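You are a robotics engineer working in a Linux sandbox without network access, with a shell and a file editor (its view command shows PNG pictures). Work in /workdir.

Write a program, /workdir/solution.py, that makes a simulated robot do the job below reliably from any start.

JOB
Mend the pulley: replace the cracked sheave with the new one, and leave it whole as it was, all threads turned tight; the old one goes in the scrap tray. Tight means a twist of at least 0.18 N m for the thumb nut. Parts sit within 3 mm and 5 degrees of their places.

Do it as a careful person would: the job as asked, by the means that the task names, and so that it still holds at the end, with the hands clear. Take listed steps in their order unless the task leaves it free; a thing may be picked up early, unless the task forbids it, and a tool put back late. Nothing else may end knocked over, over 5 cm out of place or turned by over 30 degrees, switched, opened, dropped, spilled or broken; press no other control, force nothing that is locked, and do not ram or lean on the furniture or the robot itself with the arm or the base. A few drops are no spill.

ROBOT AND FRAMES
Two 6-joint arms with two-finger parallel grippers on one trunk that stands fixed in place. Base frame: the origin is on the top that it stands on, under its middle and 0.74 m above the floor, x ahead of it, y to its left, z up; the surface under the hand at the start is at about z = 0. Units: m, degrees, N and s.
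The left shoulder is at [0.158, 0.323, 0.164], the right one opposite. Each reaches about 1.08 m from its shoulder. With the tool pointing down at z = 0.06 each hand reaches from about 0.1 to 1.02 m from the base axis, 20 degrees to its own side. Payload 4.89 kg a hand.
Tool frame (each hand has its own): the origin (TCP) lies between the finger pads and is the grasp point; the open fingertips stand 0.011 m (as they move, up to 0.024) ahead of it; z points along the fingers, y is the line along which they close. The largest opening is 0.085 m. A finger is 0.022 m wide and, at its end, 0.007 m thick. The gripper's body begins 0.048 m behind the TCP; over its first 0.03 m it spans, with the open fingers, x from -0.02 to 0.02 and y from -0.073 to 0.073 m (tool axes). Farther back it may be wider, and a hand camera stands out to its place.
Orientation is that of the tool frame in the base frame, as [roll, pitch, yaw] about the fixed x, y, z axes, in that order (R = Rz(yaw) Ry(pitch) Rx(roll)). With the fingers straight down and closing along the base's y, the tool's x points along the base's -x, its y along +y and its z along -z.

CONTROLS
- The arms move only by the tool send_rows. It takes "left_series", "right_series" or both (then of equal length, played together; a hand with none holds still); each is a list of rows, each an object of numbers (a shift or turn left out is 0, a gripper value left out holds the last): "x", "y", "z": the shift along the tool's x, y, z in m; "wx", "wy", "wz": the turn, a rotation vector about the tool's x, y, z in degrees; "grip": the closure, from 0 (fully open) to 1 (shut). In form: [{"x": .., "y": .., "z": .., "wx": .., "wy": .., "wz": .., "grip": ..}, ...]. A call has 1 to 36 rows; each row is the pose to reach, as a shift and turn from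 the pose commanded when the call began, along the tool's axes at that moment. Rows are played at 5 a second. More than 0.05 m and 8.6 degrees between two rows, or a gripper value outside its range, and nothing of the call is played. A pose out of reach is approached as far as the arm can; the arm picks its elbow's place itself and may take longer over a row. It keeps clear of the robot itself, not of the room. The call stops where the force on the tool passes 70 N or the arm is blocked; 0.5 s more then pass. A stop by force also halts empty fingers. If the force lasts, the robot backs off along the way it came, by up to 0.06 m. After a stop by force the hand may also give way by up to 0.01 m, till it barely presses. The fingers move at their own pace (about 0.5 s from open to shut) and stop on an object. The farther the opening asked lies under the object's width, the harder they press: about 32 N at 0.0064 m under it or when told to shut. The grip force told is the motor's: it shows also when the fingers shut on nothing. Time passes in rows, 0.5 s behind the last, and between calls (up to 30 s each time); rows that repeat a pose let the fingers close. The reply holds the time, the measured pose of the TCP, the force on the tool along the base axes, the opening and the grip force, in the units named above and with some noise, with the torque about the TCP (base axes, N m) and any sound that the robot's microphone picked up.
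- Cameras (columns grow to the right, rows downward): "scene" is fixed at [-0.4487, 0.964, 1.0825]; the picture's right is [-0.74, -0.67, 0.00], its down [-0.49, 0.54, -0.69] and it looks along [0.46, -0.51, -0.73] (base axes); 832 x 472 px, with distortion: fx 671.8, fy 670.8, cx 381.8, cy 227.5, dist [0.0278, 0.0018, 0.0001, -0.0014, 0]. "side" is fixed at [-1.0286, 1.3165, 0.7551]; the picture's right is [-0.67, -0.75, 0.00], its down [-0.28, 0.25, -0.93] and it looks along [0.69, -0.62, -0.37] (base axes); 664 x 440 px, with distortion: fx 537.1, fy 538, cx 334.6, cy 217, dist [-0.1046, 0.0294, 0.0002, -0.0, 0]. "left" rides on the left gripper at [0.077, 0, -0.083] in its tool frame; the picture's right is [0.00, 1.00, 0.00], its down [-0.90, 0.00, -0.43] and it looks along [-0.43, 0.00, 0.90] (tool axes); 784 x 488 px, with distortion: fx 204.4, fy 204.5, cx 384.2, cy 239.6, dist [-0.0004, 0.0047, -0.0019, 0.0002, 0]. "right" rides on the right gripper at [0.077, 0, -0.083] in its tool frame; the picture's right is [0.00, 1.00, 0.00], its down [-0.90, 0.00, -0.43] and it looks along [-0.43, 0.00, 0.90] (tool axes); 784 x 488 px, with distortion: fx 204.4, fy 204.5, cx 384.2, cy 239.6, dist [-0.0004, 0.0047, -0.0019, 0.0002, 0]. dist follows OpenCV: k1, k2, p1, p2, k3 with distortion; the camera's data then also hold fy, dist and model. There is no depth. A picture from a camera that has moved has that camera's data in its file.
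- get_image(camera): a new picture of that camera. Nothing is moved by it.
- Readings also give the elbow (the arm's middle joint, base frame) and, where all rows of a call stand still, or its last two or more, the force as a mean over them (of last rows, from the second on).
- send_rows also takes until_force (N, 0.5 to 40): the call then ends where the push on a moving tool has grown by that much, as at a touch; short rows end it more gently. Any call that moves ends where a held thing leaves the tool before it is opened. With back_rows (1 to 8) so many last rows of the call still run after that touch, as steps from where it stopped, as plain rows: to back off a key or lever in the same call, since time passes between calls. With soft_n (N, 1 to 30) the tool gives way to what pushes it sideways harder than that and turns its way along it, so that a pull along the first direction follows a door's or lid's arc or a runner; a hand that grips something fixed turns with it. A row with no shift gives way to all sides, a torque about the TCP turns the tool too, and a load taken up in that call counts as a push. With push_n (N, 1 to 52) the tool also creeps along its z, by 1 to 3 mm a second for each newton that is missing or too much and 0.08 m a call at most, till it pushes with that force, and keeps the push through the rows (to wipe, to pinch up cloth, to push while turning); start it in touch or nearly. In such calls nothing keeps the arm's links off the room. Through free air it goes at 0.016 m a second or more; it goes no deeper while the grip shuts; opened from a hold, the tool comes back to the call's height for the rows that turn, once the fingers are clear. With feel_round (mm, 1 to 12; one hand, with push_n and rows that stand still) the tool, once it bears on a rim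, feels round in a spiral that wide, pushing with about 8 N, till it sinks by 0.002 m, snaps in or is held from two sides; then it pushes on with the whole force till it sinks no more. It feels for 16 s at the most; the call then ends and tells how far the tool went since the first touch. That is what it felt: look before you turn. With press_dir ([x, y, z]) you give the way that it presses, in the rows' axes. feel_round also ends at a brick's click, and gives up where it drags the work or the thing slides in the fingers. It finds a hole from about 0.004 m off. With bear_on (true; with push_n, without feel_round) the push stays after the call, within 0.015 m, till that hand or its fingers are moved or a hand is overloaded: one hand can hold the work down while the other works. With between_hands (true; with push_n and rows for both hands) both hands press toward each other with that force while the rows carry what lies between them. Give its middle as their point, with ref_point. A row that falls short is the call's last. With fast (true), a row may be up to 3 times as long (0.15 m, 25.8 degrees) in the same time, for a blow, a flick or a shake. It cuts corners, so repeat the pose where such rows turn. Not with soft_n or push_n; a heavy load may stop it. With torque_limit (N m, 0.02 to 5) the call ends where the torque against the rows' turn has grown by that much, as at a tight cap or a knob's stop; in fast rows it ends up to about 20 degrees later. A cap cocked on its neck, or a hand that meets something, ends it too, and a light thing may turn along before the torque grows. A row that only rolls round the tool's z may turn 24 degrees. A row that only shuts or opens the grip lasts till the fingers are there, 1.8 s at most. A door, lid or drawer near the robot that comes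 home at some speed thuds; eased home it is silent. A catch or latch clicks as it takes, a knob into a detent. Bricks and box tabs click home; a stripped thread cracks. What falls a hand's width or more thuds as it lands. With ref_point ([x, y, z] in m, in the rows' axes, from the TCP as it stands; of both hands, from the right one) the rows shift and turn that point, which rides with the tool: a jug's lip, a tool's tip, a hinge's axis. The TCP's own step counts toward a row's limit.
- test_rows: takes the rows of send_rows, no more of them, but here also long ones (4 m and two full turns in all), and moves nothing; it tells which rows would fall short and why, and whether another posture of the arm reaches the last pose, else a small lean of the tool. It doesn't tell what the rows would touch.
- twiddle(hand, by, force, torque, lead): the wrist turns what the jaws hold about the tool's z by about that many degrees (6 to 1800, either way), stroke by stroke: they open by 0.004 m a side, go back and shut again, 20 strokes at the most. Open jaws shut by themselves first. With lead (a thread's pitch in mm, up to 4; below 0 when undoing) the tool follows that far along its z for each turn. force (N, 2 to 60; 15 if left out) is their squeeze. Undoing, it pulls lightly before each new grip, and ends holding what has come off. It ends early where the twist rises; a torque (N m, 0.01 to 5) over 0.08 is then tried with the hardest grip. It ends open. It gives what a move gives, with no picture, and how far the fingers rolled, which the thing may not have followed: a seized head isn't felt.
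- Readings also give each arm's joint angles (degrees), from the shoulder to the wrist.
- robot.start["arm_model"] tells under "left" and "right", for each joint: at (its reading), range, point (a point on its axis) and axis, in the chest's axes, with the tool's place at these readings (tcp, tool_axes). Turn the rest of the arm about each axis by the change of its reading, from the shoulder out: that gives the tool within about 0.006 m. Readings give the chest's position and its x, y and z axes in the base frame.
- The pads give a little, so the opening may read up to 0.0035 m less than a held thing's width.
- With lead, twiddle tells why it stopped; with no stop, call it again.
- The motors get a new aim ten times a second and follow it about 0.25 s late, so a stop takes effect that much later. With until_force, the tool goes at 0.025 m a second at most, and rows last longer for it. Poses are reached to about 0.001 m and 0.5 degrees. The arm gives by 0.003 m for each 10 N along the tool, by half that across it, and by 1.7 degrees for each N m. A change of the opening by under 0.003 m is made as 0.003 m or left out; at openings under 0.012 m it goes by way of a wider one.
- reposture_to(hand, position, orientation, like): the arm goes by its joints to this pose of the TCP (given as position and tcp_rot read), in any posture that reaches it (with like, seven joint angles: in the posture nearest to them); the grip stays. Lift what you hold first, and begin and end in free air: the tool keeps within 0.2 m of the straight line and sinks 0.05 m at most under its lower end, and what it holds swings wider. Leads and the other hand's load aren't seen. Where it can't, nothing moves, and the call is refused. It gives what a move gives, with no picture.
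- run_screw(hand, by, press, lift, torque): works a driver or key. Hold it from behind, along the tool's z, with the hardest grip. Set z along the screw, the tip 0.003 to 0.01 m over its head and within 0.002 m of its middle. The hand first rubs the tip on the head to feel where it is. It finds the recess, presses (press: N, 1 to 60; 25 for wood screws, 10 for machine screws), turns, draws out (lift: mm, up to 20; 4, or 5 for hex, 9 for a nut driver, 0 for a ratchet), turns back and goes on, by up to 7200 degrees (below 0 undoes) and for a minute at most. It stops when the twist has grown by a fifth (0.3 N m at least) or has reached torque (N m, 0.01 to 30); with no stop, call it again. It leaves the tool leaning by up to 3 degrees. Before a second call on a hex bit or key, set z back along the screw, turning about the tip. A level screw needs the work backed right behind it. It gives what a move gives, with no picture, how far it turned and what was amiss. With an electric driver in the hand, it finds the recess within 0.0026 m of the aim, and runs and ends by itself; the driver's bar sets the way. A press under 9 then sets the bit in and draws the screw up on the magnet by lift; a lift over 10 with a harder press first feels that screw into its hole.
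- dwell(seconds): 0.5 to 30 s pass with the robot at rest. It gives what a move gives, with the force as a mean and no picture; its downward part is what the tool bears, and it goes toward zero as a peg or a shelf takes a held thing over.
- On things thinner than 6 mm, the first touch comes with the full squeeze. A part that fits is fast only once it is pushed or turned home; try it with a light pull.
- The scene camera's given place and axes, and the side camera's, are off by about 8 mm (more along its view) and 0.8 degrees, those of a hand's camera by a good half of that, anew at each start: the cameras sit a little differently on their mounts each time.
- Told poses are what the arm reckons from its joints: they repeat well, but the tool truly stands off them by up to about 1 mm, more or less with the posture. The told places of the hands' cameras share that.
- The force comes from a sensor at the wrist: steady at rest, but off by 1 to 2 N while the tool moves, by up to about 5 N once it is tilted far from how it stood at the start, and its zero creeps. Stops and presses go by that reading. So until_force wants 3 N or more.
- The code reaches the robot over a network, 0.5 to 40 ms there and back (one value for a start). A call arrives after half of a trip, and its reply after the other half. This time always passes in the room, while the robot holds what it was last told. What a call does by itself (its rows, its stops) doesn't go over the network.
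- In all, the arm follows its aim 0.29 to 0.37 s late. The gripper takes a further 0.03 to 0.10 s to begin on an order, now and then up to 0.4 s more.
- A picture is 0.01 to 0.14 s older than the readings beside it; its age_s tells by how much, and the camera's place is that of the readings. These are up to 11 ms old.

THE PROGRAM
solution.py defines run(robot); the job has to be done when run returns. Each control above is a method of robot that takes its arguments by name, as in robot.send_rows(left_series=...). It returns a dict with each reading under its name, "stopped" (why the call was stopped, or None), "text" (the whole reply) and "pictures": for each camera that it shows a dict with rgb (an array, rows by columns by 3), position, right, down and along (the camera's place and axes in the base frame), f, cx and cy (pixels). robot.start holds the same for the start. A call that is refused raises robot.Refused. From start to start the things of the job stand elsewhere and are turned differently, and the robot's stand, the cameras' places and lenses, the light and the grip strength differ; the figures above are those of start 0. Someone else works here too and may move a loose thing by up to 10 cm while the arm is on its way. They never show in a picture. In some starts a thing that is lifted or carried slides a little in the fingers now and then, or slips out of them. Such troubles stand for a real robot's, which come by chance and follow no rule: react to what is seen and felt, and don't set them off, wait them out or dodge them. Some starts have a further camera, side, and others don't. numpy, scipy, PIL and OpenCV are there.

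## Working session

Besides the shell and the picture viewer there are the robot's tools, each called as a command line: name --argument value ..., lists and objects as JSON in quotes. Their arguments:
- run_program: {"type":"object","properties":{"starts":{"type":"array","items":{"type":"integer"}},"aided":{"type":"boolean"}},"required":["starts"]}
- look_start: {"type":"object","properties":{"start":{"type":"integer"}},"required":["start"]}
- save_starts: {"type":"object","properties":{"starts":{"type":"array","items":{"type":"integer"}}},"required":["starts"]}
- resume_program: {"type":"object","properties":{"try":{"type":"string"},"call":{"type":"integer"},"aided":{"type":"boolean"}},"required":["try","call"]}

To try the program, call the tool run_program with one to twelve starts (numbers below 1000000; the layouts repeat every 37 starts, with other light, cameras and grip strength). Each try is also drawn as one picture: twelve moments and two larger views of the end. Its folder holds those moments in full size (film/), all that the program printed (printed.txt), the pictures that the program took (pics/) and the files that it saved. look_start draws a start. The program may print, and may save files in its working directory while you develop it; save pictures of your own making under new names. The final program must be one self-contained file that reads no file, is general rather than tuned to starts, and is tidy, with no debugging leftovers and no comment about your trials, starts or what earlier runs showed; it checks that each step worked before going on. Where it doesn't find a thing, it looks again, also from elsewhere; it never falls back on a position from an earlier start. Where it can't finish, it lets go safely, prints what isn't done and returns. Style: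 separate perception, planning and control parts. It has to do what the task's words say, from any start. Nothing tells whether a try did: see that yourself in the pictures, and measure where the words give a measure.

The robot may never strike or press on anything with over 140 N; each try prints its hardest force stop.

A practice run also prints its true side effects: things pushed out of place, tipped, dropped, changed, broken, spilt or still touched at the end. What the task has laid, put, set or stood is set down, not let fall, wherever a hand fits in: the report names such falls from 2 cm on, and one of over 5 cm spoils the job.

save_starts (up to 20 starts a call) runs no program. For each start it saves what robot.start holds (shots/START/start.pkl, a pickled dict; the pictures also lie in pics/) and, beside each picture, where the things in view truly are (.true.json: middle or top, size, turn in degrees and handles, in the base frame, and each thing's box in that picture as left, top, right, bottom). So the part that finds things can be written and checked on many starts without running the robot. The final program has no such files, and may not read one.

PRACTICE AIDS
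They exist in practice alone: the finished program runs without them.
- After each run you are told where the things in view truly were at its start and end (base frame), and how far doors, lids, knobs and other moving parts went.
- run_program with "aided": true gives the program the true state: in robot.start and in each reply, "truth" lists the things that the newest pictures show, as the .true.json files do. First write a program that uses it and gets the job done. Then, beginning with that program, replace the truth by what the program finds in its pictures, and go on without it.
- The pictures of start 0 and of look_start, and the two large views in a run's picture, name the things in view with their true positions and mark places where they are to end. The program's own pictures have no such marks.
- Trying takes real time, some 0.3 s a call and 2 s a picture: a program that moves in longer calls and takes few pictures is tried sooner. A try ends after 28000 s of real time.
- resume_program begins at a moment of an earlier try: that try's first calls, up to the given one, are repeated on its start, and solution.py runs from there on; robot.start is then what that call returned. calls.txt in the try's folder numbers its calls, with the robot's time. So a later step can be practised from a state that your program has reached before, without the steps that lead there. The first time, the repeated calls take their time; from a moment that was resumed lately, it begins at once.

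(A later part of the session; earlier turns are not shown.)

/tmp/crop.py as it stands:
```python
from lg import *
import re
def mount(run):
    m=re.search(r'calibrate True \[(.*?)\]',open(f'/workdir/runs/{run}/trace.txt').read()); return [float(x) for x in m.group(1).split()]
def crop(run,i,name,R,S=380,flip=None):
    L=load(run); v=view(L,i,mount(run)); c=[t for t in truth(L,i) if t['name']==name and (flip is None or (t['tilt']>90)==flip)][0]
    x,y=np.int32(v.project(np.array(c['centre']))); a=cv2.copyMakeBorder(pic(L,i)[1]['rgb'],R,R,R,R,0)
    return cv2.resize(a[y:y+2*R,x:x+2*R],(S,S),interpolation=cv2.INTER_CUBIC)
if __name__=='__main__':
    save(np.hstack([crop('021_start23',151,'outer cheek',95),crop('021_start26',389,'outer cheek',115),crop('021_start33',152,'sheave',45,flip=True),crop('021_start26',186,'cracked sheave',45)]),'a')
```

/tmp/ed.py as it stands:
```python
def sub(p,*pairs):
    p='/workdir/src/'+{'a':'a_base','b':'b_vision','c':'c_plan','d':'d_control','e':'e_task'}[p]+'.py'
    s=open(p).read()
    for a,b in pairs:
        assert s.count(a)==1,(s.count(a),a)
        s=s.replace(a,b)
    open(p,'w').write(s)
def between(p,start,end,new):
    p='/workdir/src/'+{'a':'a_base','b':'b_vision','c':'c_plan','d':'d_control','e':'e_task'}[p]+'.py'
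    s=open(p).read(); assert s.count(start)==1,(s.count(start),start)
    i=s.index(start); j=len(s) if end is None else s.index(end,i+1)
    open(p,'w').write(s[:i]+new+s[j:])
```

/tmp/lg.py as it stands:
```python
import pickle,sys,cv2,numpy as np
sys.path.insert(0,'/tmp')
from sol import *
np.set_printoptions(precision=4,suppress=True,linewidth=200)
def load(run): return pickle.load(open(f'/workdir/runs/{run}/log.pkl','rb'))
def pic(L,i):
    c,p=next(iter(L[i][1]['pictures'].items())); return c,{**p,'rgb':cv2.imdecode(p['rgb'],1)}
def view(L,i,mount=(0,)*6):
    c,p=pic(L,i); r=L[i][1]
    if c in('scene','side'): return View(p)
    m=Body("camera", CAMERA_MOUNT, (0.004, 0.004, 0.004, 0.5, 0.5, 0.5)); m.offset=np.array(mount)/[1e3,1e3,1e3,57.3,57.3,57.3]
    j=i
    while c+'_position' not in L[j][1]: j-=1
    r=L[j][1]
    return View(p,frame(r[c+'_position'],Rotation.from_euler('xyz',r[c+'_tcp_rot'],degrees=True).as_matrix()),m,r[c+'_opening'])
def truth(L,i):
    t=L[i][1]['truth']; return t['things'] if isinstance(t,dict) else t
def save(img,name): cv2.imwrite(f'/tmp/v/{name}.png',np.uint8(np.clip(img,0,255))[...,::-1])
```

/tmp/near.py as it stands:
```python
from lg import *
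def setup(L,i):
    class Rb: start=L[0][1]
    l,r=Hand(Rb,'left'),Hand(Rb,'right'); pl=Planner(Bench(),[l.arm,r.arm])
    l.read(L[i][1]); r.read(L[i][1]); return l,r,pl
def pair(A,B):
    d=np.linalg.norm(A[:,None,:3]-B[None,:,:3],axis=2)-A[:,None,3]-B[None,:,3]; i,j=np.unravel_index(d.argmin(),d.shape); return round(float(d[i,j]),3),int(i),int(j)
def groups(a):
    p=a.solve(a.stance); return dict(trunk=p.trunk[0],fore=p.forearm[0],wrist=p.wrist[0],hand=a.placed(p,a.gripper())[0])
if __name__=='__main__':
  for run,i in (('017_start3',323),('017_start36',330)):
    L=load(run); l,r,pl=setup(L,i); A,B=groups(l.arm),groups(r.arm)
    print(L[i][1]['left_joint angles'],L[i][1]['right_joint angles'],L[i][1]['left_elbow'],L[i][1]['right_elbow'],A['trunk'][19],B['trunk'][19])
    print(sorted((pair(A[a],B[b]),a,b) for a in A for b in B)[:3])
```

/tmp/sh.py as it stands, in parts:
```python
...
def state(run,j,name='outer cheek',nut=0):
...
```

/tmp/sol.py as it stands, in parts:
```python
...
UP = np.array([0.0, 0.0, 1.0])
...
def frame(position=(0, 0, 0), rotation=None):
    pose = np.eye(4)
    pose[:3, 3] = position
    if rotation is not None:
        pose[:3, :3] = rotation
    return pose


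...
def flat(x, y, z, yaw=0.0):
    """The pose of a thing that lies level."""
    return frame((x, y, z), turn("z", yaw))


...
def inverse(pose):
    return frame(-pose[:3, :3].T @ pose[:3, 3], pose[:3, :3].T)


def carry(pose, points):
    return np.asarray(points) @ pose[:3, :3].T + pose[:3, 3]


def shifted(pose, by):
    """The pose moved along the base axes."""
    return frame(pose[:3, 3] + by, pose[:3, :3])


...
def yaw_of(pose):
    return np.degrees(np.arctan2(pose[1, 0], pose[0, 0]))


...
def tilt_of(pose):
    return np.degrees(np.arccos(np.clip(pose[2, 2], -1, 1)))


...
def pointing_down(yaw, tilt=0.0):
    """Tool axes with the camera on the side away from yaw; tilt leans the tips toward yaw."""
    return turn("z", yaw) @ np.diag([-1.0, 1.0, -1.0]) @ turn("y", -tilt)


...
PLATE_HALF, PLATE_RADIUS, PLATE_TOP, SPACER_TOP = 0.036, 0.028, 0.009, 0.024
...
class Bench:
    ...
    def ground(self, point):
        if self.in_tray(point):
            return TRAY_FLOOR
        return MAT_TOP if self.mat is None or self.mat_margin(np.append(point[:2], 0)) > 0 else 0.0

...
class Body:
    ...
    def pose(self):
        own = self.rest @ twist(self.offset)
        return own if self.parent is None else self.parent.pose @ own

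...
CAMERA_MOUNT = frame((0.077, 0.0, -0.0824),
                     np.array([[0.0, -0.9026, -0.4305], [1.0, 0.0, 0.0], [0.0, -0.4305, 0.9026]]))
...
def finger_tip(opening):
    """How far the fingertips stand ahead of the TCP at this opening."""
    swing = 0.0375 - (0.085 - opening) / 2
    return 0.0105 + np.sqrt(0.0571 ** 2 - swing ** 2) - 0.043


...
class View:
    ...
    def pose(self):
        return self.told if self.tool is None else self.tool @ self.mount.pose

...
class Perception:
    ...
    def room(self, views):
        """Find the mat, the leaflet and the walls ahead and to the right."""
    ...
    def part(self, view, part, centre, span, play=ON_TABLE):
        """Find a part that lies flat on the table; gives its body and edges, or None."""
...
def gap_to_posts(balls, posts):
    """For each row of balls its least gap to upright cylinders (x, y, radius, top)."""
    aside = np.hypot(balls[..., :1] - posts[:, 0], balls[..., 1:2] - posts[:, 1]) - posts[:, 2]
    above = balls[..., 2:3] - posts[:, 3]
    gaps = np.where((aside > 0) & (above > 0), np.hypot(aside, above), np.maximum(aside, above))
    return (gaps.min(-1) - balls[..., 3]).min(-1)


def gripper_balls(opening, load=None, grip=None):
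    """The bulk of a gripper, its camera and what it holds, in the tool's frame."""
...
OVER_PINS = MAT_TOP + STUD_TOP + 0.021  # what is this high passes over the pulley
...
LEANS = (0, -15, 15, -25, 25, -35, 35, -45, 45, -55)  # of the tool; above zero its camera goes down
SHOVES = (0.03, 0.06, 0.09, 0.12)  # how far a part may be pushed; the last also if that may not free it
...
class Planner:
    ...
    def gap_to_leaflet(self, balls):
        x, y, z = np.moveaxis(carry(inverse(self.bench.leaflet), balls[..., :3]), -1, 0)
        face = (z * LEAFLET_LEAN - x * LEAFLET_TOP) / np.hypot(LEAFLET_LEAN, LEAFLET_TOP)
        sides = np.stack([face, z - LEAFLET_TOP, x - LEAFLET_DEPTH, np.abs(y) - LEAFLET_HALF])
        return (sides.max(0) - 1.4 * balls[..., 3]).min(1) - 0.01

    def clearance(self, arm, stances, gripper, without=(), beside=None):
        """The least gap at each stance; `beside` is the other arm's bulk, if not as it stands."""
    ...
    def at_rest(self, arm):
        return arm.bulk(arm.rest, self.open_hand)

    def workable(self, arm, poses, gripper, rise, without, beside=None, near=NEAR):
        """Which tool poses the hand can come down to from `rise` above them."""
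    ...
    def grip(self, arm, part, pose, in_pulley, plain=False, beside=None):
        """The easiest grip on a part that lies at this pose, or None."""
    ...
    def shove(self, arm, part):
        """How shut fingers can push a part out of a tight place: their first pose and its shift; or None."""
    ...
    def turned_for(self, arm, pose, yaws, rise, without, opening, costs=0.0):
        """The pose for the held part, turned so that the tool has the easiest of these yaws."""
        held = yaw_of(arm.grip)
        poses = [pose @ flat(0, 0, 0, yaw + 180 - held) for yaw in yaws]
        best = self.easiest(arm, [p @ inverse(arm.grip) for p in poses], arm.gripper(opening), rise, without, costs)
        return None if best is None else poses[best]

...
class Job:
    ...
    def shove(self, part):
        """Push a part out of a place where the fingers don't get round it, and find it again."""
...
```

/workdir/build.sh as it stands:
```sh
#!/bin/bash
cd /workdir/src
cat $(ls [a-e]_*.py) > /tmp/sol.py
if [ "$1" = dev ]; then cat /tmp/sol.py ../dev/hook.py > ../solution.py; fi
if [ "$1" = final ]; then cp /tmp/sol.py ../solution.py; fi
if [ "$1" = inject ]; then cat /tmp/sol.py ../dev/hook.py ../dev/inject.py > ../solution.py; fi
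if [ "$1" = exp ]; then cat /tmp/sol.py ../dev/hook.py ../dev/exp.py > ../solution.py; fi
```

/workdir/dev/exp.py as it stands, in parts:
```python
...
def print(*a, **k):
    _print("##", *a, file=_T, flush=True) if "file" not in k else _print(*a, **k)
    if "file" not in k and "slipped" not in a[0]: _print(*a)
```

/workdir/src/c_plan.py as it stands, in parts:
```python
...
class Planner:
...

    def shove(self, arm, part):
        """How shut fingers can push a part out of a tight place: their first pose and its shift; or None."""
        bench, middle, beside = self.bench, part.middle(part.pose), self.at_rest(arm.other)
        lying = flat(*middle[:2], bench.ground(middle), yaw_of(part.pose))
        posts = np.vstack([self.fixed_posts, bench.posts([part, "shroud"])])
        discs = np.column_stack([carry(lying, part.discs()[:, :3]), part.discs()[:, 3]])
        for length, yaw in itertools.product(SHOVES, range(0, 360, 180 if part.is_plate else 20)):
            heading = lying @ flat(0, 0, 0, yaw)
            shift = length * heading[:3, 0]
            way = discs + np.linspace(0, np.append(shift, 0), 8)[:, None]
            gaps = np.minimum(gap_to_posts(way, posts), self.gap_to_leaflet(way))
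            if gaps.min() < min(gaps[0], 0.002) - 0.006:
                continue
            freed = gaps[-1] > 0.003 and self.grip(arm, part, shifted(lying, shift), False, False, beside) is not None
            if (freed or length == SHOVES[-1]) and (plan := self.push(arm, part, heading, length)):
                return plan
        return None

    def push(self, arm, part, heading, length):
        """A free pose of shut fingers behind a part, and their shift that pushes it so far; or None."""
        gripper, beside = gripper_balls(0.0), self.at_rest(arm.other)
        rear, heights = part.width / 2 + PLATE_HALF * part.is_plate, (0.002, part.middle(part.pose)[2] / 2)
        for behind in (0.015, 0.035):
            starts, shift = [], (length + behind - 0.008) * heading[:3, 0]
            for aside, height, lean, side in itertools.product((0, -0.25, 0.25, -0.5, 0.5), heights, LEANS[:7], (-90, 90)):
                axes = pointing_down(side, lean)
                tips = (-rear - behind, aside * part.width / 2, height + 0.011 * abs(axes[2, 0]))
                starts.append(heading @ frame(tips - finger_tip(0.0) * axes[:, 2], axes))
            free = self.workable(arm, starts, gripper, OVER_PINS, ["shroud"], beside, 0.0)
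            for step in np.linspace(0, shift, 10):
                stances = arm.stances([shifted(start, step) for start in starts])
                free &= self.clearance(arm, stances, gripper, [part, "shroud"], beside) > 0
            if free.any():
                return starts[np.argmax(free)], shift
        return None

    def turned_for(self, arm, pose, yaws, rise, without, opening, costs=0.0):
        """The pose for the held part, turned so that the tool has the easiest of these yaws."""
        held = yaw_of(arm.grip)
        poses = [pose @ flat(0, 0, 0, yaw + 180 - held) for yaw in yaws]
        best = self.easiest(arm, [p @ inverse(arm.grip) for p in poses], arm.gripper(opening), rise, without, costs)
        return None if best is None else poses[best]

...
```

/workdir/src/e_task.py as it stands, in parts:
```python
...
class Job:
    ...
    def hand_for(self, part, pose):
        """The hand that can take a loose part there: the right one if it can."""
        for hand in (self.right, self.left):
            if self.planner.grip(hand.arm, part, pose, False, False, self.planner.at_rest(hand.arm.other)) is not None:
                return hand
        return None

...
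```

run_program --starts '[29,2,9,35,20,11]' --aided true

```text
start 29: the program ran to its end; ended at 638 s after 304 calls; force stops 0; side effects: none; picture: runs/024_start29/film.png
truly, at the start (base frame, m): pulley shell middle [0.238, 0.118, 0.037], turned -105.0 degrees; sheave middle [0.251, 0.437, 0.007], turned 105.0 degrees; middle plate middle [0.233, 0.098, 0.039], turned -105.0 degrees; outer cheek middle [0.233, 0.098, 0.055], turned -105.0 degrees; thumb nut middle [0.245, 0.143, 0.066], turned -105.0 degrees; thumb nut middle [0.221, 0.054, 0.066], turned -105.0 degrees; scrap top [0.217, -0.14, 0.004], turned -90.0 degrees; leaflet middle [0.486, 0.17, 0.133], turned -93.0 degrees
truly, at the end (base frame, m): pulley shell middle [0.238, 0.118, 0.037], turned -103.0 degrees; sheave middle [0.145, 0.107, 0.01], turned -11.0 degrees; middle plate middle [0.234, 0.098, 0.039], turned -103.0 degrees; sheave middle [0.234, 0.097, 0.043], turned -102.0 degrees; outer cheek middle [0.227, 0.265, 0.008], turned 0.0 degrees; thumb nut middle [0.18, 0.18, 0.01], turned -87.0 degrees; thumb nut middle [0.298, 0.059, 0.01], turned -96.0 degrees; scrap top [0.217, -0.14, 0.004], turned -90.0 degrees; scrap tray middle [0.217, -0.14, 0.015], turned -90.0 degrees
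138 outer che shove(43/43) take(0/4) ok tilt 4
170 outer che shove(17/162) take(0/180) ok tilt 180
203 outer che shove(59/121) take(8/174) ok tilt 174
235 outer che take(10/170) ok tilt 170
259 new sheav take(55/57) ok tilt 0
288 new sheav take(61/61) ok tilt 0

start 2: the program ran to its end; ended at 547 s after 274 calls; force stops 0; side effects: none; picture: runs/024_start2/film.png
truly, at the start (base frame, m): pulley shell middle [0.259, 0.11, 0.037], turned -108.0 degrees; sheave middle [0.079, 0.196, 0.007], turned 67.0 degrees; middle plate middle [0.253, 0.09, 0.039], turned -108.0 degrees; outer cheek middle [0.253, 0.09, 0.055], turned -108.0 degrees; thumb nut middle [0.267, 0.134, 0.066], turned -108.0 degrees; thumb nut middle [0.239, 0.046, 0.066], turned -108.0 degrees; cracked sheave middle [0.253, 0.09, 0.019], turned -108.0 degrees; scrap top [0.267, -0.14, 0.004], turned -90.0 degrees; leaflet middle [0.534, 0.131, 0.133], turned -91.0 degrees; scrap tray middle [0.267, -0.14, 0.015], turned -90.0 degrees
truly, at the end (base frame, m): pulley shell middle [0.25, 0.116, 0.037], turned -101.0 degrees; sheave middle [0.146, 0.205, 0.009], turned -51.0 degrees; middle plate middle [0.247, 0.095, 0.039], turned -101.0 degrees; sheave middle [0.247, 0.096, 0.043], turned -101.0 degrees; outer cheek middle [0.204, 0.239, 0.008], turned -90.0 degrees; thumb nut middle [0.326, 0.059, 0.01], turned -94.0 degrees; thumb nut middle [0.184, 0.104, 0.01], turned -86.0 degrees; scrap top [0.267, -0.14, 0.004], turned -90.0 degrees; scrap tray middle [0.267, -0.14, 0.015], turned -90.0 degrees
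128 outer che shove(66/66) take(8/8) ok tilt 8
161 outer che shove(61/62) take(11/11) ok tilt 11
205 outer che shove(37/38) take(8/8) ok tilt 8
237 outer che take(0/180) ok tilt 180
259 new sheav ok tilt 175
271 new sheav ok tilt 4

start 9: the program ran to its end; ended at 570 s after 275 calls; force stops 0; side effects: none; picture: runs/024_start9/film.png
truly, at the start (base frame, m): pulley shell middle [0.292, 0.18, 0.037], turned -79.0 degrees; sheave middle [0.384, 0.408, 0.007], turned 136.0 degrees; middle plate middle [0.296, 0.159, 0.039], turned -79.0 degrees; sheave middle [0.296, 0.159, 0.043], turned -79.0 degrees; outer cheek middle [0.296, 0.159, 0.055], turned -79.0 degrees; thumb nut middle [0.287, 0.205, 0.066], turned -79.0 degrees; thumb nut middle [0.305, 0.114, 0.066], turned -79.0 degrees; cracked sheave middle [0.296, 0.159, 0.019], turned -79.0 degrees; scrap top [0.317, -0.14, 0.004], turned -90.0 degrees; leaflet middle [0.573, 0.238, 0.133], turned -99.0 degrees; scrap tray middle [0.317, -0.14, 0.015], turned -90.0 degrees
truly, at the end (base frame, m): pulley shell middle [0.295, 0.182, 0.037], turned -81.0 degrees; sheave middle [0.43, 0.194, 0.009], turned 29.0 degrees; middle plate middle [0.298, 0.162, 0.039], turned -81.0 degrees; sheave middle [0.298, 0.161, 0.043], turned -82.0 degrees; outer cheek middle [0.372, 0.265, 0.008], turned 114.0 degrees; thumb nut middle [0.227, 0.108, 0.01], turned -60.0 degrees; thumb nut middle [0.375, 0.153, 0.01], turned -79.0 degrees; cracked sheave middle [0.299, 0.162, 0.019], turned -81.0 degrees; scrap top [0.317, -0.14, 0.004], turned -90.0 degrees; scrap tray middle [0.317, -0.14, 0.015], turned -90.0 degrees
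125 outer che shove(57/58) take(12/11) ok tilt 11
171 outer che take(9/171) ok tilt 171
194 outer che take(10/10) ok tilt 10
217 outer che shove(55/57) take(0/0) ok tilt 0
249 new sheav take(0/180) ok tilt 0
272 new sheav ok tilt 175

start 35: the program ran to its end; ended at 627 s after 281 calls; force stops 0; side effects: none; picture: runs/024_start35/film.png
truly, at the start (base frame, m): pulley shell middle [0.307, 0.133, 0.037], turned -112.0 degrees; sheave middle [0.156, 0.302, 0.007], turned 71.0 degrees; middle plate middle [0.299, 0.114, 0.039], turned -112.0 degrees; sheave middle [0.299, 0.114, 0.043], turned -112.0 degrees; outer cheek middle [0.299, 0.114, 0.055], turned -112.0 degrees; thumb nut middle [0.316, 0.156, 0.066], turned -112.0 degrees; thumb nut middle [0.282, 0.071, 0.066], turned -112.0 degrees; cracked sheave middle [0.299, 0.114, 0.019], turned -112.0 degrees; scrap top [0.317, -0.14, 0.004], turned -90.0 degrees; leaflet middle [0.578, 0.043, 0.133], turned -88.0 degrees; scrap tray middle [0.317, -0.14, 0.015], turned -90.0 degrees
truly, at the end (base frame, m): pulley shell middle [0.306, 0.134, 0.037], turned -113.0 degrees; sheave middle [0.156, 0.302, 0.007], turned 71.0 degrees; middle plate middle [0.297, 0.115, 0.039], turned -113.0 degrees; sheave middle [0.297, 0.115, 0.043], turned -123.0 degrees; outer cheek middle [0.27, -0.027, 0.031], turned 73.0 degrees; thumb nut middle [0.228, 0.145, 0.01], turned -92.0 degrees; thumb nut middle [0.375, 0.096, 0.01], turned -98.0 degrees; scrap top [0.316, -0.143, 0.004], turned -88.0 degrees; scrap tray middle [0.316, -0.143, 0.015], turned -88.0 degrees; leaflet middle [0.578, 0.043, 0.133], turned -88.0 degrees
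Mishap: the fingers didn't shut on the outer cheek.
128 outer che shove(58/59) take(0/0) ok tilt 0
Mishap: the outer cheek isn't where it was seen.
Mishap: the outer cheek isn't where it was seen.
172 outer che shove(64/64) shove(67/67) shove(66/67) shove(67/68) shove(67/67) shove(71/71) shove(69/70) shove(71/72) shove(74/75) shove(0/90) shove(0/90) FAIL the outer cheek is out of reach tilt 90

start 20: the program ran to its end; ended at 1160 s after 479 calls; force stops 0; side effects: none; picture: runs/024_start20/film.png
truly, at the start (base frame, m): pulley shell middle [0.314, 0.094, 0.037], turned -132.0 degrees; sheave middle [0.376, 0.48, 0.007], turned 66.0 degrees; middle plate middle [0.3, 0.079, 0.039], turned -132.0 degrees; sheave middle [0.3, 0.079, 0.043], turned -132.0 degrees; outer cheek middle [0.3, 0.079, 0.055], turned -132.0 degrees; thumb nut middle [0.331, 0.113, 0.066], turned -132.0 degrees; thumb nut middle [0.269, 0.045, 0.066], turned -132.0 degrees; cracked sheave middle [0.3, 0.079, 0.019], turned -132.0 degrees; scrap top [0.317, -0.14, 0.004], turned -90.0 degrees; leaflet middle [0.609, 0.274, 0.133], turned -91.0 degrees; scrap tray middle [0.317, -0.14, 0.015], turned -90.0 degrees
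truly, at the end (base frame, m): pulley shell middle [0.314, 0.094, 0.037], turned -132.0 degrees; sheave middle [0.361, 0.011, 0.01], turned 66.0 degrees; middle plate middle [0.3, 0.079, 0.039], turned -132.0 degrees; sheave middle [0.3, 0.078, 0.043], turned -132.0 degrees; outer cheek middle [0.157, 0.033, 0.028], turned -135.0 degrees; thumb nut middle [0.397, 0.084, 0.01], turned -114.0 degrees; thumb nut middle [0.24, 0.132, 0.01], turned -144.0 degrees; cracked sheave middle [0.3, 0.079, 0.019], turned -132.0 degrees; scrap top [0.317, -0.14, 0.004], turned -90.0 degrees; scrap tray middle [0.317, -0.14, 0.015], turned -90.0 degrees
Mishap: the outer cheek isn't where it was seen.
Mishap: the outer cheek isn't where it was seen.
Mishap: the outer cheek isn't where it was seen.
Mishap: the outer cheek isn't where it was seen.
Mishap: the outer cheek isn't where it was seen.
Mishap: the outer cheek isn't where it was seen.
139 outer che shove(86/90) shove(90/90) shove(89/90) shove(90/90) shove(90/90) shove(63/90) shove(90/90) shove(88/90) shove(70/90) shove(60/90) shove(69/90) shove(71/90) shove(69/90) shove(72/90) shove(72/90) shove(69/90) shove(72/90) shove(69/90) shove(72/90) shove(69/90) shove(70/90) shove(69/90) shove(71/90) shove(72/90) shove(72/90) shove(72/90) shove(68/90) shove(72/90) shove(70/90) shove(71/90) FAIL the outer cheek isn't where it was seen tilt 90

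start 11: the program ran to its end; ended at 397 s after 199 calls; force stops 0; side effects: none; picture: runs/024_start11/film.png
truly, at the start (base frame, m): pulley shell middle [0.345, 0.132, 0.037], turned -107.0 degrees; sheave middle [0.314, 0.42, 0.007], turned -74.0 degrees; middle plate middle [0.339, 0.112, 0.039], turned -107.0 degrees; sheave middle [0.339, 0.112, 0.043], turned -107.0 degrees; outer cheek middle [0.339, 0.112, 0.055], turned -107.0 degrees; thumb nut middle [0.352, 0.156, 0.066], turned -107.0 degrees; thumb nut middle [0.326, 0.068, 0.066], turned -107.0 degrees; cracked sheave middle [0.339, 0.112, 0.019], turned -107.0 degrees; scrap top [0.317, -0.14, 0.004], turned -90.0 degrees; leaflet middle [0.552, 0.255, 0.133], turned -84.0 degrees; scrap tray middle [0.317, -0.14, 0.015], turned -90.0 degrees
truly, at the end (base frame, m): pulley shell middle [0.344, 0.13, 0.037], turned -110.0 degrees; sheave middle [0.252, 0.132, 0.01], turned 166.0 degrees; middle plate middle [0.337, 0.111, 0.039], turned -110.0 degrees; sheave middle [0.337, 0.111, 0.043], turned -125.0 degrees; outer cheek middle [0.386, 0.099, 0.024], turned -109.0 degrees; thumb nut middle [0.252, 0.06, 0.01], turned -87.0 degrees; thumb nut middle [0.403, 0.013, 0.01], turned -33.0 degrees; scrap top [0.317, -0.14, 0.004], turned -90.0 degrees; scrap tray middle [0.317, -0.14, 0.015], turned -90.0 degrees
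138 outer che shove(58/59) take(0/6) ok tilt 6
170 outer che take(12/168) ok tilt 168
194 outer che shove(39/140) FAIL the outer cheek is out of reach tilt 140
```

```bash
cd /tmp && cat > lastp.py <<'E'
from lg import *
ims=[]
for run in sys.argv[1:]:
    L=load(run); idx=[i for i in range(1,len(L)) if L[i][0]=='get_image']
    for i in idx[-2:]:
        c,p=pic(L,i); ims.append(p['rgb'][60:400,140:640])
rows=[np.hstack(ims[k:k+2]) for k in range(0,len(ims),2)]
save(np.vstack(rows),'last')
E
python lastp.py 024_start35 024_start20 024_start11; grep -n "ANYHOW\|STOP\|shove" /workdir/runs/024_start20/trace.txt | sed -n 12,50p | cut -c1-200
```

```text
181:151 r go<slide<shove<shove 1 t311 [0.2798, 0.1778, 0.0459] q7 -57.9 F [2.5, 2.1, -0.8] Tz -0.27 op 0.0  
182:152 r go<slide<rise<shove 7 t313 [0.2795, 0.1779, 0.139] q7 -57.9 F [2.4, 1.5, -0.6] Tz -0.24 op 0.0  
187:    ANYHOW outer cheek True True [0.268 0.134 0.027] tilt 90 | true [([0.272, 0.135, 0.031], 90)]
188:155 r go<travel<hover<shove 7 t319 [0.1936, 0.1002, 0.1369] q7 -58.3 F [2.1, 0.9, -1.0] Tz -0.13 op 0.0  
189:156 r go<slide<come_down<shove 1 t320 [0.193, 0.1, 0.1366] q7 -58.2 F [2.0, 1.5, -1.2] Tz -0.15 op 0.0  
190:157 r lower<come_down<shove<shove 24 t326 [0.1932, 0.1007, 0.043] q7 -58.2 F [2.1, 1.0, -0.4] Tz -0.11 op 0.0  
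191:158 r shove<shove<reach_for<take 30 t332 [0.2657, 0.1636, 0.0426] q7 -62.6 F [1.4, 0.9, -0.8] Tz -0.11 op 0.0  
192:159 r go<slide<shove<shove 1 t333 [0.2585, 0.1575, 0.0426] q7 -62.2 F [2.1, 1.6, -0.5] Tz -0.16 op 0.0  
193:160 r go<slide<rise<shove 7 t336 [0.258, 0.1578, 0.1357] q7 -62.2 F [1.8, 0.9, -0.8] Tz -0.13 op 0.0  
198:    ANYHOW outer cheek False False [0.341 0.198 0.026] tilt 90 | true [([0.272, 0.135, 0.031], 90)]
200:164 PIC right look<look_round<find_part<shove
203:    ANYHOW outer cheek True True [0.271 0.135 0.03 ] tilt 89 | true [([0.272, 0.135, 0.031], 90)]
204:165 r go<travel<hover<shove 12 t346 [0.1936, 0.1047, 0.138] q7 -51.6 F [2.1, 1.9, -0.6] Tz -0.23 op 0.0  
205:166 r go<slide<come_down<shove 1 t347 [0.1933, 0.1049, 0.1377] q7 -51.6 F [2.6, 2.2, -0.3] Tz -0.28 op 0.0  
206:167 r lower<come_down<shove<shove 24 t352 [0.1927, 0.1043, 0.0442] q7 -51.6 F [3.2, 1.1, -0.3] Tz -0.25 op 0.0  
207:168 r shove<shove<reach_for<take 30 t359 [0.2889, 0.1867, 0.0447] q7 -57.6 F [2.7, 1.4, -0.7] Tz -0.26 op 0.0  
208:169 r go<slide<shove<shove 1 t360 [0.2814, 0.1806, 0.0445] q7 -57.2 F [2.8, 1.3, -1.3] Tz -0.26 op 0.0  
209:170 r go<slide<rise<shove 7 t362 [0.281, 0.18, 0.1375] q7 -57.2 F [2.3, 1.4, -1.1] Tz -0.23 op 0.0  
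214:    ANYHOW outer cheek False False [0.367 0.217 0.031] tilt 89 | true [([0.272, 0.135, 0.031], 90)]
216:174 PIC right look<look_round<find_part<shove
219:    ANYHOW outer cheek False False [0.367 0.217 0.031] tilt 89 | true [([0.272, 0.135, 0.031], 90)]
221:176 PIC right look<look_round<find_part<shove
224:    ANYHOW outer cheek True True [0.272 0.136 0.03 ] tilt 91 | true [([0.272, 0.135, 0.031], 90)]
225:177 r go<travel<hover<shove 5 t377 [0.3154, 0.2058, 0.1377] q7 -64.8 F [2.1, 2.0, -0.2] Tz -0.18 op 0.0  
226:178 r go<slide<come_down<shove 1 t378 [0.3154, 0.2057, 0.1377] q7 -64.8 F [2.1, 2.1, -0.6] Tz -0.18 op 0.0  
227:179 r lower<come_down<shove<shove 24 t383 [0.3145, 0.2059, 0.0446] q7 -64.7 F [1.7, 1.8, 0.1] Tz -0.14 op 0.0  
228:180 r shove<shove<reach_for<take 30 t390 [0.2193, 0.122, 0.0448] q7 -59.9 F [2.1, 1.9, 0.1] Tz -0.16 op 0.0  
229:181 r go<slide<shove<shove 1 t391 [0.2267, 0.1289, 0.0446] q7 -60.3 F [2.2, 1.4, -0.3] Tz -0.16 op 0.0  
230:182 r go<slide<rise<shove 7 t393 [0.2267, 0.1289, 0.1378] q7 -60.4 F [1.7, 1.8, -0.5] Tz -0.15 op 0.0  
235:    ANYHOW outer cheek False False [0.176 0.052 0.03 ] tilt 91 | true [([0.272, 0.135, 0.031], 90)]
237:186 PIC right look<look_round<find_part<shove
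240:    ANYHOW outer cheek False False [0.176 0.052 0.03 ] tilt 91 | true [([0.272, 0.135, 0.031], 90)]
242:188 PIC right look<look_round<find_part<shove
245:    ANYHOW outer cheek False False [0.176 0.052 0.03 ] tilt 91 | true [([0.272, 0.135, 0.031], 90)]
247:190 PIC right look<look_round<find_part<shove
250:    ANYHOW outer cheek False False [0.176 0.052 0.03 ] tilt 91 | true [([0.272, 0.135, 0.031], 90)]
252:192 PIC right look<look_round<find_part<shove
255:    ANYHOW outer cheek True True [0.272 0.134 0.031] tilt 91 | true [([0.272, 0.135, 0.031], 90)]
256:193 r go<travel<hover<shove 15 t420 [0.266, 0.1167, 0.13] q7 24.6 F [-0.1, 0.6, -0.2] Tz 0.03 op 0.0  
```

View /tmp/v/last.png

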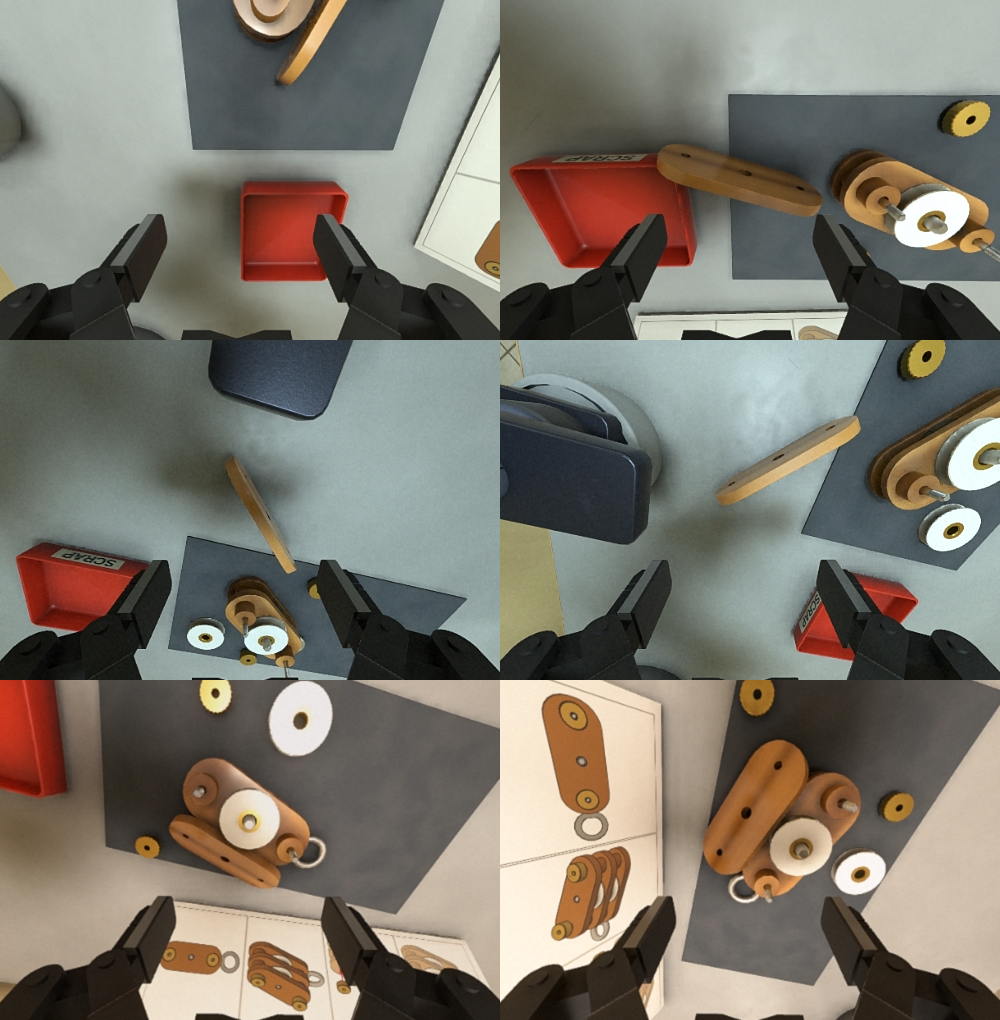

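```bash
cd /tmp && cat > e13.py <<'E'
from ed import *
between('c','    def shove(self, arm, part):','    def turned_for(','''    def shove(self, arm, part):
        """How shut fingers can push a part out of a tight place: their first pose and its shift; or None."""
        bench, middle, beside = self.bench, part.middle(part.pose), self.at_rest(arm.other)
        lying = flat(*middle[:2], bench.ground(middle), yaw_of(part.pose))
        discs = np.column_stack([carry(lying, part.discs()[:, :3]), part.discs()[:, 3]])
        rear = part.width / 2 + PLATE_HALF * part.is_plate
        for swept, length, yaw in itertools.product(([part], bench.parts), SHOVES, range(0, 360, 180 if part.is_plate else 20)):
            heading = lying @ flat(0, 0, 0, yaw)
            shift = length * heading[:3, 0]
            way = discs + np.linspace(0, np.append(shift, 0), 8)[:, None]
            gaps = np.minimum(gap_to_posts(way, np.vstack([self.fixed_posts, bench.posts([*swept, "shroud"])])),
                              self.gap_to_leaflet(way))
            if gaps.min() < min(gaps[0], 0.002) - 0.006:
                continue
            freed = gaps[-1] > 0.003 and self.grip(arm, part, shifted(lying, shift), False, False, beside) is not None
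            if freed or length == SHOVES[-1]:
                if plan := self.push(arm, part, heading @ frame((-rear, 0, 0)), (0.002, middle[2] / 2), length, swept):
                    return plan
        return None

    def topple(self, arm, part):
        """Like `shove`, for a plate that stands on its edge: it is to fall flat where there is room."""
        middle, face = part.middle(part.pose), part.pose[:3, 2]
        if not part.is_plate or abs(face[2]) > 0.3:
            return None
        posts = np.vstack([self.fixed_posts, self.bench.posts([part, "shroud"])])
        for way in (-face, face) if part.shape == "cheek" else (-face,):
            heading = flat(*middle[:2], self.bench.ground(middle), np.degrees(np.arctan2(way[1], way[0])))
            landing = carry(heading @ flat(part.width / 2 + 0.005, 0, 0, 90), part.discs()[:, :3])
            if gap_to_posts(np.column_stack([landing, part.discs()[:, 3]]), posts) > 0:
                if plan := self.push(arm, part, heading @ frame((-part.height / 2, 0, 0)), (0.8 * part.width,), 0.025, [part]):
                    return plan
        return None

    def push(self, arm, part, rear, heights, length, swept):
        """A free pose of shut fingers behind a part's rear, and their shift that pushes it so far along x."""
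        gripper, beside = gripper_balls(0.0), self.at_rest(arm.other)
        for behind in (0.015, 0.035):
            starts, shift = [], (length + behind - 0.008) * rear[:3, 0]
            for aside, height, lean, side in itertools.product((0, -0.25, 0.25, -0.5, 0.5), heights, LEANS[:7], (-90, 90)):
                axes = pointing_down(side, lean)
                tips = (-behind, aside * part.width / 2, height + 0.011 * abs(axes[2, 0]))
                starts.append(rear @ frame(tips - finger_tip(0.0) * axes[:, 2], axes))
            free = self.workable(arm, starts, gripper, OVER_PINS, ["shroud"], beside, 0.0)
            for step in np.linspace(0, shift, 10):
                stances = arm.stances([shifted(start, step) for start in starts])
                free &= self.clearance(arm, stances, gripper, [*swept, "shroud"], beside) > 0
            if free.any():
                return starts[np.argmax(free)], shift
        return None

''')
sub('e',('''        for hand in (self.right, self.left):
            if (plan := self.planner.shove(hand.arm, part)) is not None:
''','''        for means, hand in itertools.product((self.planner.topple, self.planner.shove), (self.right, self.left)):
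            if (plan := means(hand.arm, part)) is not None:
'''))
E
python e13.py; cd /workdir; ./build.sh exp; cd /tmp; grep -n "ANYHOW" /workdir/runs/024_start11/trace.txt | tail -3 | cut -c1-200; tail -12 /workdir/runs/024_start11/trace.txt | cut -c1-170; cat > sh2.py <<'E'
from sh import *
def last(run,back=1):
    L=load(run); return [i for i in range(1,len(L)) if L[i][0]=='get_image'][-back]
for run,j in [(r,last(r)) for r in ('024_start11','024_start35','024_start20')]+[('024_start20',164)]:
    l,r,pl,p=state(run,j); rel=inverse(pl.bench.pulley)@p.pose
    f=lambda s:s and (np.round(carry(s[0],finger_tip(0)*UP)*1e3),round(180-tilt_of(s[0])),np.round(s[1],3))
    print(run,j,'rel',np.round(p.middle(rel)*1e3),np.round(p.middle(p.pose),3),'tilt',round(tilt_of(p.pose)),'topple',f(pl.topple(r.arm,p)),'shove',f(pl.shove(r.arm,p)),f(pl.shove(l.arm,p)))
E
python sh2.py
```

```text
220:    ANYHOW outer cheek True True [0.261 0.164 0.021] tilt 12 | true [([0.26, 0.163, 0.02], 168)]
233:    ANYHOW outer cheek True False [0.3   0.252 0.007] tilt 0 | true [([0.3, 0.251, 0.008], 180)]
249:    ANYHOW outer cheek True True [0.386 0.1   0.025] tilt 40 | true [([0.386, 0.099, 0.024], 140)]
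193 r go<travel<_throw<trial 4 t384 [0.3846, 0.1058, 0.1167] q7 -17.6 F [0.0, 0.3, -0.7] Tz 0.01 op 0.056  
194 r _throw<trial<_exp<_run_code 1 t386 [0.3846, 0.1059, 0.1167] q7 -17.5 F [-0.05, 0.41, -0.58] Tz 0.01 op 0.074  
## Mishap: the outer cheek slipped from the fingers.
195 r go<travel<view_of<fell_home 7 t388 [0.3657, 0.118, 0.1404] q7 33.0 F [0.0, 0.1, -0.5] Tz 0.0 op 0.0848  
196 PIC right look<view_of<fell_home<find_part
    pulley None None
197 r go<travel<view_of<inspect 13 t392 [0.3776, 0.1323, 0.1278] q7 -57.3 F [-0.4, -0.1, -0.1] Tz 0.01 op 0.0848  
198 PIC right look<view_of<inspect<find_part
    sightings outer cheek [(0.724, 0.385, 0.11, 73.3), (0.548, 0.379, 0.09, 73.3), (0.52, 0.343, 0.072, -11.7)]
    part None None
    ANYHOW outer cheek True True [0.386 0.1   0.025] tilt 40 | true [([0.386, 0.099, 0.024], 140)]
199 r go<travel<rest<leave 13 t397 [0.3609, -0.2204, 0.3396] q7 -0.2 F [-0.2, 0.0, -0.6] Tz 0.0 op 0.0848  
024_start11 198 rel [  6. -50.  22.] [0.386 0.1   0.025] tilt 40 topple None shove None None
024_start35 279 rel [-142.  -30.    1.] [ 0.27  -0.027  0.004] tilt 0 topple None shove None None
024_start20 476 rel [-130.   72.   25.] [0.16  0.031 0.028] tilt 63 topple None shove (array([207.,  95.,   8.]), 35, array([-0.027, -0.026,  0.   ])) (array([231.,  99.,   2.]), 0, array([-0.041, -0.039,  0.   ]))
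024_start20 164 rel [23. 59. 28.] [0.272 0.135 0.031] tilt 89 topple None shove (array([346., 200.,  18.]), 0, array([-0.111, -0.096,  0.   ])) (array([346., 200.,  18.]), 0, array([-0.111, -0.096,  0.   ]))
```

```bash
cd /workdir && grep -n "ON_RIM\|def guesses\|def part_anyhow\|def propped\|def sightings\|def part(" src/b_vision.py; sed -n '/^ON_TABLE/,/^class Perception/p' src/b_vision.py | head -90; sed -n '/    def sightings/,/    def in_hand/p' src/b_vision.py
```

```text
414:ON_RIM = (0.02, 0.001, 0.02, 0.2, 15, 0.2)
493:    def sightings(self, view, part, centre, span, height=MAT_TOP):
500:    def part(self, view, part, centre, span, play=ON_TABLE):
511:    def guesses(self, view, part, centre, span):
525:                    yield flat(x, y, ground((x, y)) - MAT_TOP, yaw) @ pose, ON_RIM if nut else ANYHOW
527:    def part_anyhow(self, view, part, centre, span):
ON_TABLE = (0.02, 0.02, 0.001, 0.2, 0.2, 10)
ON_RIM = (0.02, 0.001, 0.02, 0.2, 15, 0.2)
ANY_HEIGHT = (0.02, 0.02, 0.012, 0.5, 0.5, 10)
ANYHOW = (0.02, 0.02, 0.02, 15, 15, 10)


class Perception:
    def sightings(self, view, part, centre, span, height=MAT_TOP):
        """Likely places of a part that lies at this height."""
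        known = 90.0 if part.pose is None else yaw_of(part.pose)
        yaws = known + np.arange(-90, 90, 5) if part.is_plate else (known,)
        found = seek([view], probes_for(part.shape, height), centre, span, yaws, count=6)
        return [s for s in found if s.score > 0.35 and (height > MAT_TOP or not self.taken(s, part))]

    def part(self, view, part, centre, span, play=ON_TABLE):
        """Find a part that lies flat on the table; gives its body and edges, or None."""
        for sighting in self.sightings(view, part, centre, span):
            foot = self.bench.ground((sighting.x, sighting.y))
            body = Body(part.shape, flat(sighting.x, sighting.y, foot, sighting.yaw), play)
            edges = fit([view], [body] + self.backdrop(part), [body], (6, 4, 2.5, 1.5))
            if body.support > 0.55 and body.seen > 15 and abs(body.offset[2]) < 0.004 + play[2]:
                part.pose, part.askew = flat(*body.pose[:3, 3], yaw_of(body.pose)), False
                return {part: body}, edges
        return None

    def guesses(self, view, part, centre, span):
        """Poses from which to fit a part that may lie anyhow, each with its play."""
        ground, nut = self.bench.ground, part.shape == "nut"
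        leans = [np.eye(4), *(part.upset(axis, degrees) for axis in np.eye(3)[:2] for degrees in (-22, 22))]
        for height in (MAT_TOP, 0.015, 0.037, 0.062):
            for _, x, y, yaw in self.sightings(view, part, centre, span, height)[:2]:
                if nut and height == MAT_TOP:
                    yield flat(x, y, ground((x, y))) @ part.upset((1, 0, 0), 180), ON_TABLE
                yield from ((flat(x, y, height, yaw) @ lean, ANYHOW) for lean in leans)
        pose, probes = on_edge(part)
        for sighting in seek([view], probes, centre, span, (0,) if nut else range(0, 360, 5), count=5):
            score, x, y, found_yaw = sighting
            if score > 0.25 and not self.taken(sighting, part):
                for yaw in range(0, 360, 30) if nut else (found_yaw,):
                    yield flat(x, y, ground((x, y)) - MAT_TOP, yaw) @ pose, ON_RIM if nut else ANYHOW

    def part_anyhow(self, view, part, centre, span):
        """Find a part that may also lean on other things, lie on them or be upset; True if it is found."""
        ground, others, last = self.bench.ground, self.backdrop(part), part.pose
        guesses = [(last, ANYHOW)] if part.askew else []
        found = self.part(view, part, centre, span)
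        if found and found[0][part].support > 0.78 and not part.fallen:
            return True

        def fitted(guess, play):
            """The worth of the best pose near a guess, and that pose. Lying steadily counts in its favour."""
            body = Body(part.shape, guess, play)
            fit([view], [body] + others, [body], (10, 7, 5, 3, 2, 1.5))
            afloat = part.heights(body.pose)[0] - ground(body.pose[:2, 3])
            propped = afloat < 0.003 or intrudes(body, others, 0.014)
            if not -0.006 < afloat < (0.08 if propped else 0.012) or intrudes(body, others):
                return 0.0, None
            return body.support * min(body.seen / 36, 1) + (0.3 if play is not ANYHOW else 0.15 * propped), body.pose

        level = found and not intrudes(found[0][part], others, 0.004)
        fits = itertools.starmap(fitted, [*guesses, *self.guesses(view, part, centre, span)])
        _, pose = max((found[0][part].support + 0.25 if level else 0.76, None), *fits, (0.0, None), key=lambda fit: fit[0])
        if pose is not None:
            foot = ground(pose[:2, 3])
            part.askew = bool(tilt_of(pose) > 5 or pose[2, 3] > foot + 0.004)
            part.pose = part.turned_like(pose, last) if part.askew else flat(*pose[:2, 3], foot, yaw_of(pose))
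        return bool(found) or pose is not None

    def is_discoloured(self, view, sheave):
        """Whether a sheave's face has the cracked one's dull yellow instead of white."""
        ring, _ = outline(0, 0, 0.018, 0.003)
        pixels = view.project(carry(sheave.pose, ring + SHEAVE_TOP * UP))[None]
        colours = view.sample(pixels)[view.shows(pixels)]
        return len(colours) > 10 and np.median(colours[:, 2] / (colours[:, 1] + 1)) < 0.7

    def in_hand(self, view, part, grip):
```

```bash
cd /workdir && grep -n "^def on_edge" -A22 src/b_vision.py; grep -n "^def intrudes" -A16 src/b_vision.py; cat /tmp/crop.py | head -20; cd /tmp; cat > edge.py <<'E'
from sh import *
import sol
for run in ('024_start20','024_start35'):
    L=load(run); js=[i for i in range(1,len(L)) if L[i][0]=='get_image' and 'right' in L[i][1]['pictures'] and any(t['name']=='outer cheek' and 80<t['tilt']<100 for t in truth(L,i))]
    res=[]
    for j in js[::int(sys.argv[1])]:
        try: l,r,pl,p=state(run,j)
        except Exception as e: continue
        t=[t for t in truth(L,j) if t['name']=='outer cheek'][0]; v=view(L,j,mount(run))
        res.append('%d:%.0f/%.0f(d%.0f)'%(j,tilt_of(p.pose),1e3*np.linalg.norm(p.middle(p.pose)-t['centre']),100*np.linalg.norm((v.tool@CAMERA_MOUNT)[:3,3]-t['centre'])))
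    print(run,*res)
E
python edge.py 3
```

```text
353:def on_edge(part):
354-    """The pose of a part that stands on its edge on the mat, leaning unless it is a nut; and its probes."""
355-    pose = part.resting(part.upset((1, 0, 0), 90 if part.shape == "nut" else 62), MAT_TOP)
356-    if part.shape == "nut":
357-        return pose, [rings("warm", 0.003, 0.019, MAT_TOP + 1.7 * NUT_RADIUS)]
358-    posed = [(probe.shade, carry(pose, probe.inner), carry(pose, probe.outer)) for probe in probes_for(part.shape, 0)]
359-    for _, *both in posed:
360-        for points in both:
361-            points[:, 2] = np.round(points[:, 2] / 0.005) * 0.005
362-    return pose, [Probe(*probe) for probe in posed]
363-
364-
365-MAT_PROBES = [border("dark", oblong(MAT_HALF, MAT_TOP), 0.006)]
366-EDGE_PROBES = [border("warm", [(-0.3, 0, 0), (0.3, 0, 0), (0.3, -1, 0), (-0.3, -1, 0)], 0.01, [0])]
367-TRAY_PROBES = [border("red", oblong(TRAY_HALF, TRAY_TOP), 0.005)]
368-LEAFLET_FACE = [(LEAFLET_LEAN, -LEAFLET_HALF, LEAFLET_TOP), (0, -LEAFLET_HALF, 0),
369-                (0, LEAFLET_HALF, 0), (LEAFLET_LEAN, LEAFLET_HALF, LEAFLET_TOP)]
370-LEAFLET_PROBES = [border("light", LEAFLET_FACE, 0.006, [1]), border("light", LEAFLET_FACE, 0.006, [0, 2])]
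371-
372-
373-def seek(views, probes, centre, span, yaws=(0,), cell=0.002, count=4):
374-    """The places within `span` of `centre` where the probes answer best, best first."""
375-    reach = int(max(np.hypot(*p.outer[:, :2].T).max() for p in probes) / cell) + 8
170:def intrudes(body, others, sunk=0.0):
171-    """Whether a body reaches well into any of the others, or would if it sank by so much."""
172-    solid = body.solids[0]
173-    rim, _ = outline(solid.x, solid.half, solid.radius - 0.005, 0.006)
174-    points = carry(body.pose, np.vstack([rim, rim * 0.6]) + (solid.bottom + solid.top) / 2 * UP) - sunk * UP
175-    for other in others:
176-        x, y, z = carry(inverse(other.pose), points).T
177-        for solid in other.solids:
178-            aside = np.hypot(np.maximum(np.abs(x - solid.x) - solid.half, 0), y)
179-            if solid.radius > 0.01 and np.any((aside < solid.radius) & (z > solid.bottom) & (z < solid.top)):
180-                return True
181-    return False
182-
183-
184-def contour(body, eye, step):
185-    """Points of a body's silhouettes and marks in its frame, with tangents and normals."""
186-    eye = carry(inverse(body.pose), eye)
from lg import *
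import re
def mount(run):
    m=re.search(r'calibrate True \[(.*?)\]',open(f'/workdir/runs/{run}/trace.txt').read()); return [float(x) for x in m.group(1).split()]
def crop(run,i,name,R,S=380,flip=None):
    L=load(run); v=view(L,i,mount(run)); c=[t for t in truth(L,i) if t['name']==name and (flip is None or (t['tilt']>90)==flip)][0]
    x,y=np.int32(v.project(np.array(c['centre']))); a=cv2.copyMakeBorder(pic(L,i)[1]['rgb'],R,R,R,R,0)
    return cv2.resize(a[y:y+2*R,x:x+2*R],(S,S),interpolation=cv2.INTER_CUBIC)
if __name__=='__main__':
    save(np.hstack([crop('021_start23',151,'outer cheek',95),crop('021_start26',389,'outer cheek',115),crop('021_start33',152,'sheave',45,flip=True),crop('021_start26',186,'cracked sheave',45)]),'a')
024_start20 141:0/26(d22) 154:0/27(d21) 172:0/27(d22) 184:0/27(d21) 190:0/27(d25) 203:64/4(d18) 224:88/4(d18) 243:0/24(d18) 256:89/5(d18) 270:0/24(d18) 289:0/24(d18) 309:0/24(d17) 329:0/24(d17) 348:0/24(d17) 373:0/24(d16) 388:0/24(d18) 408:0/24(d17) 424:73/4(d18) 438:72/4(d18) 457:72/4(d18) 472:0/24(d20)
024_start35 269:0/28(d21)
```

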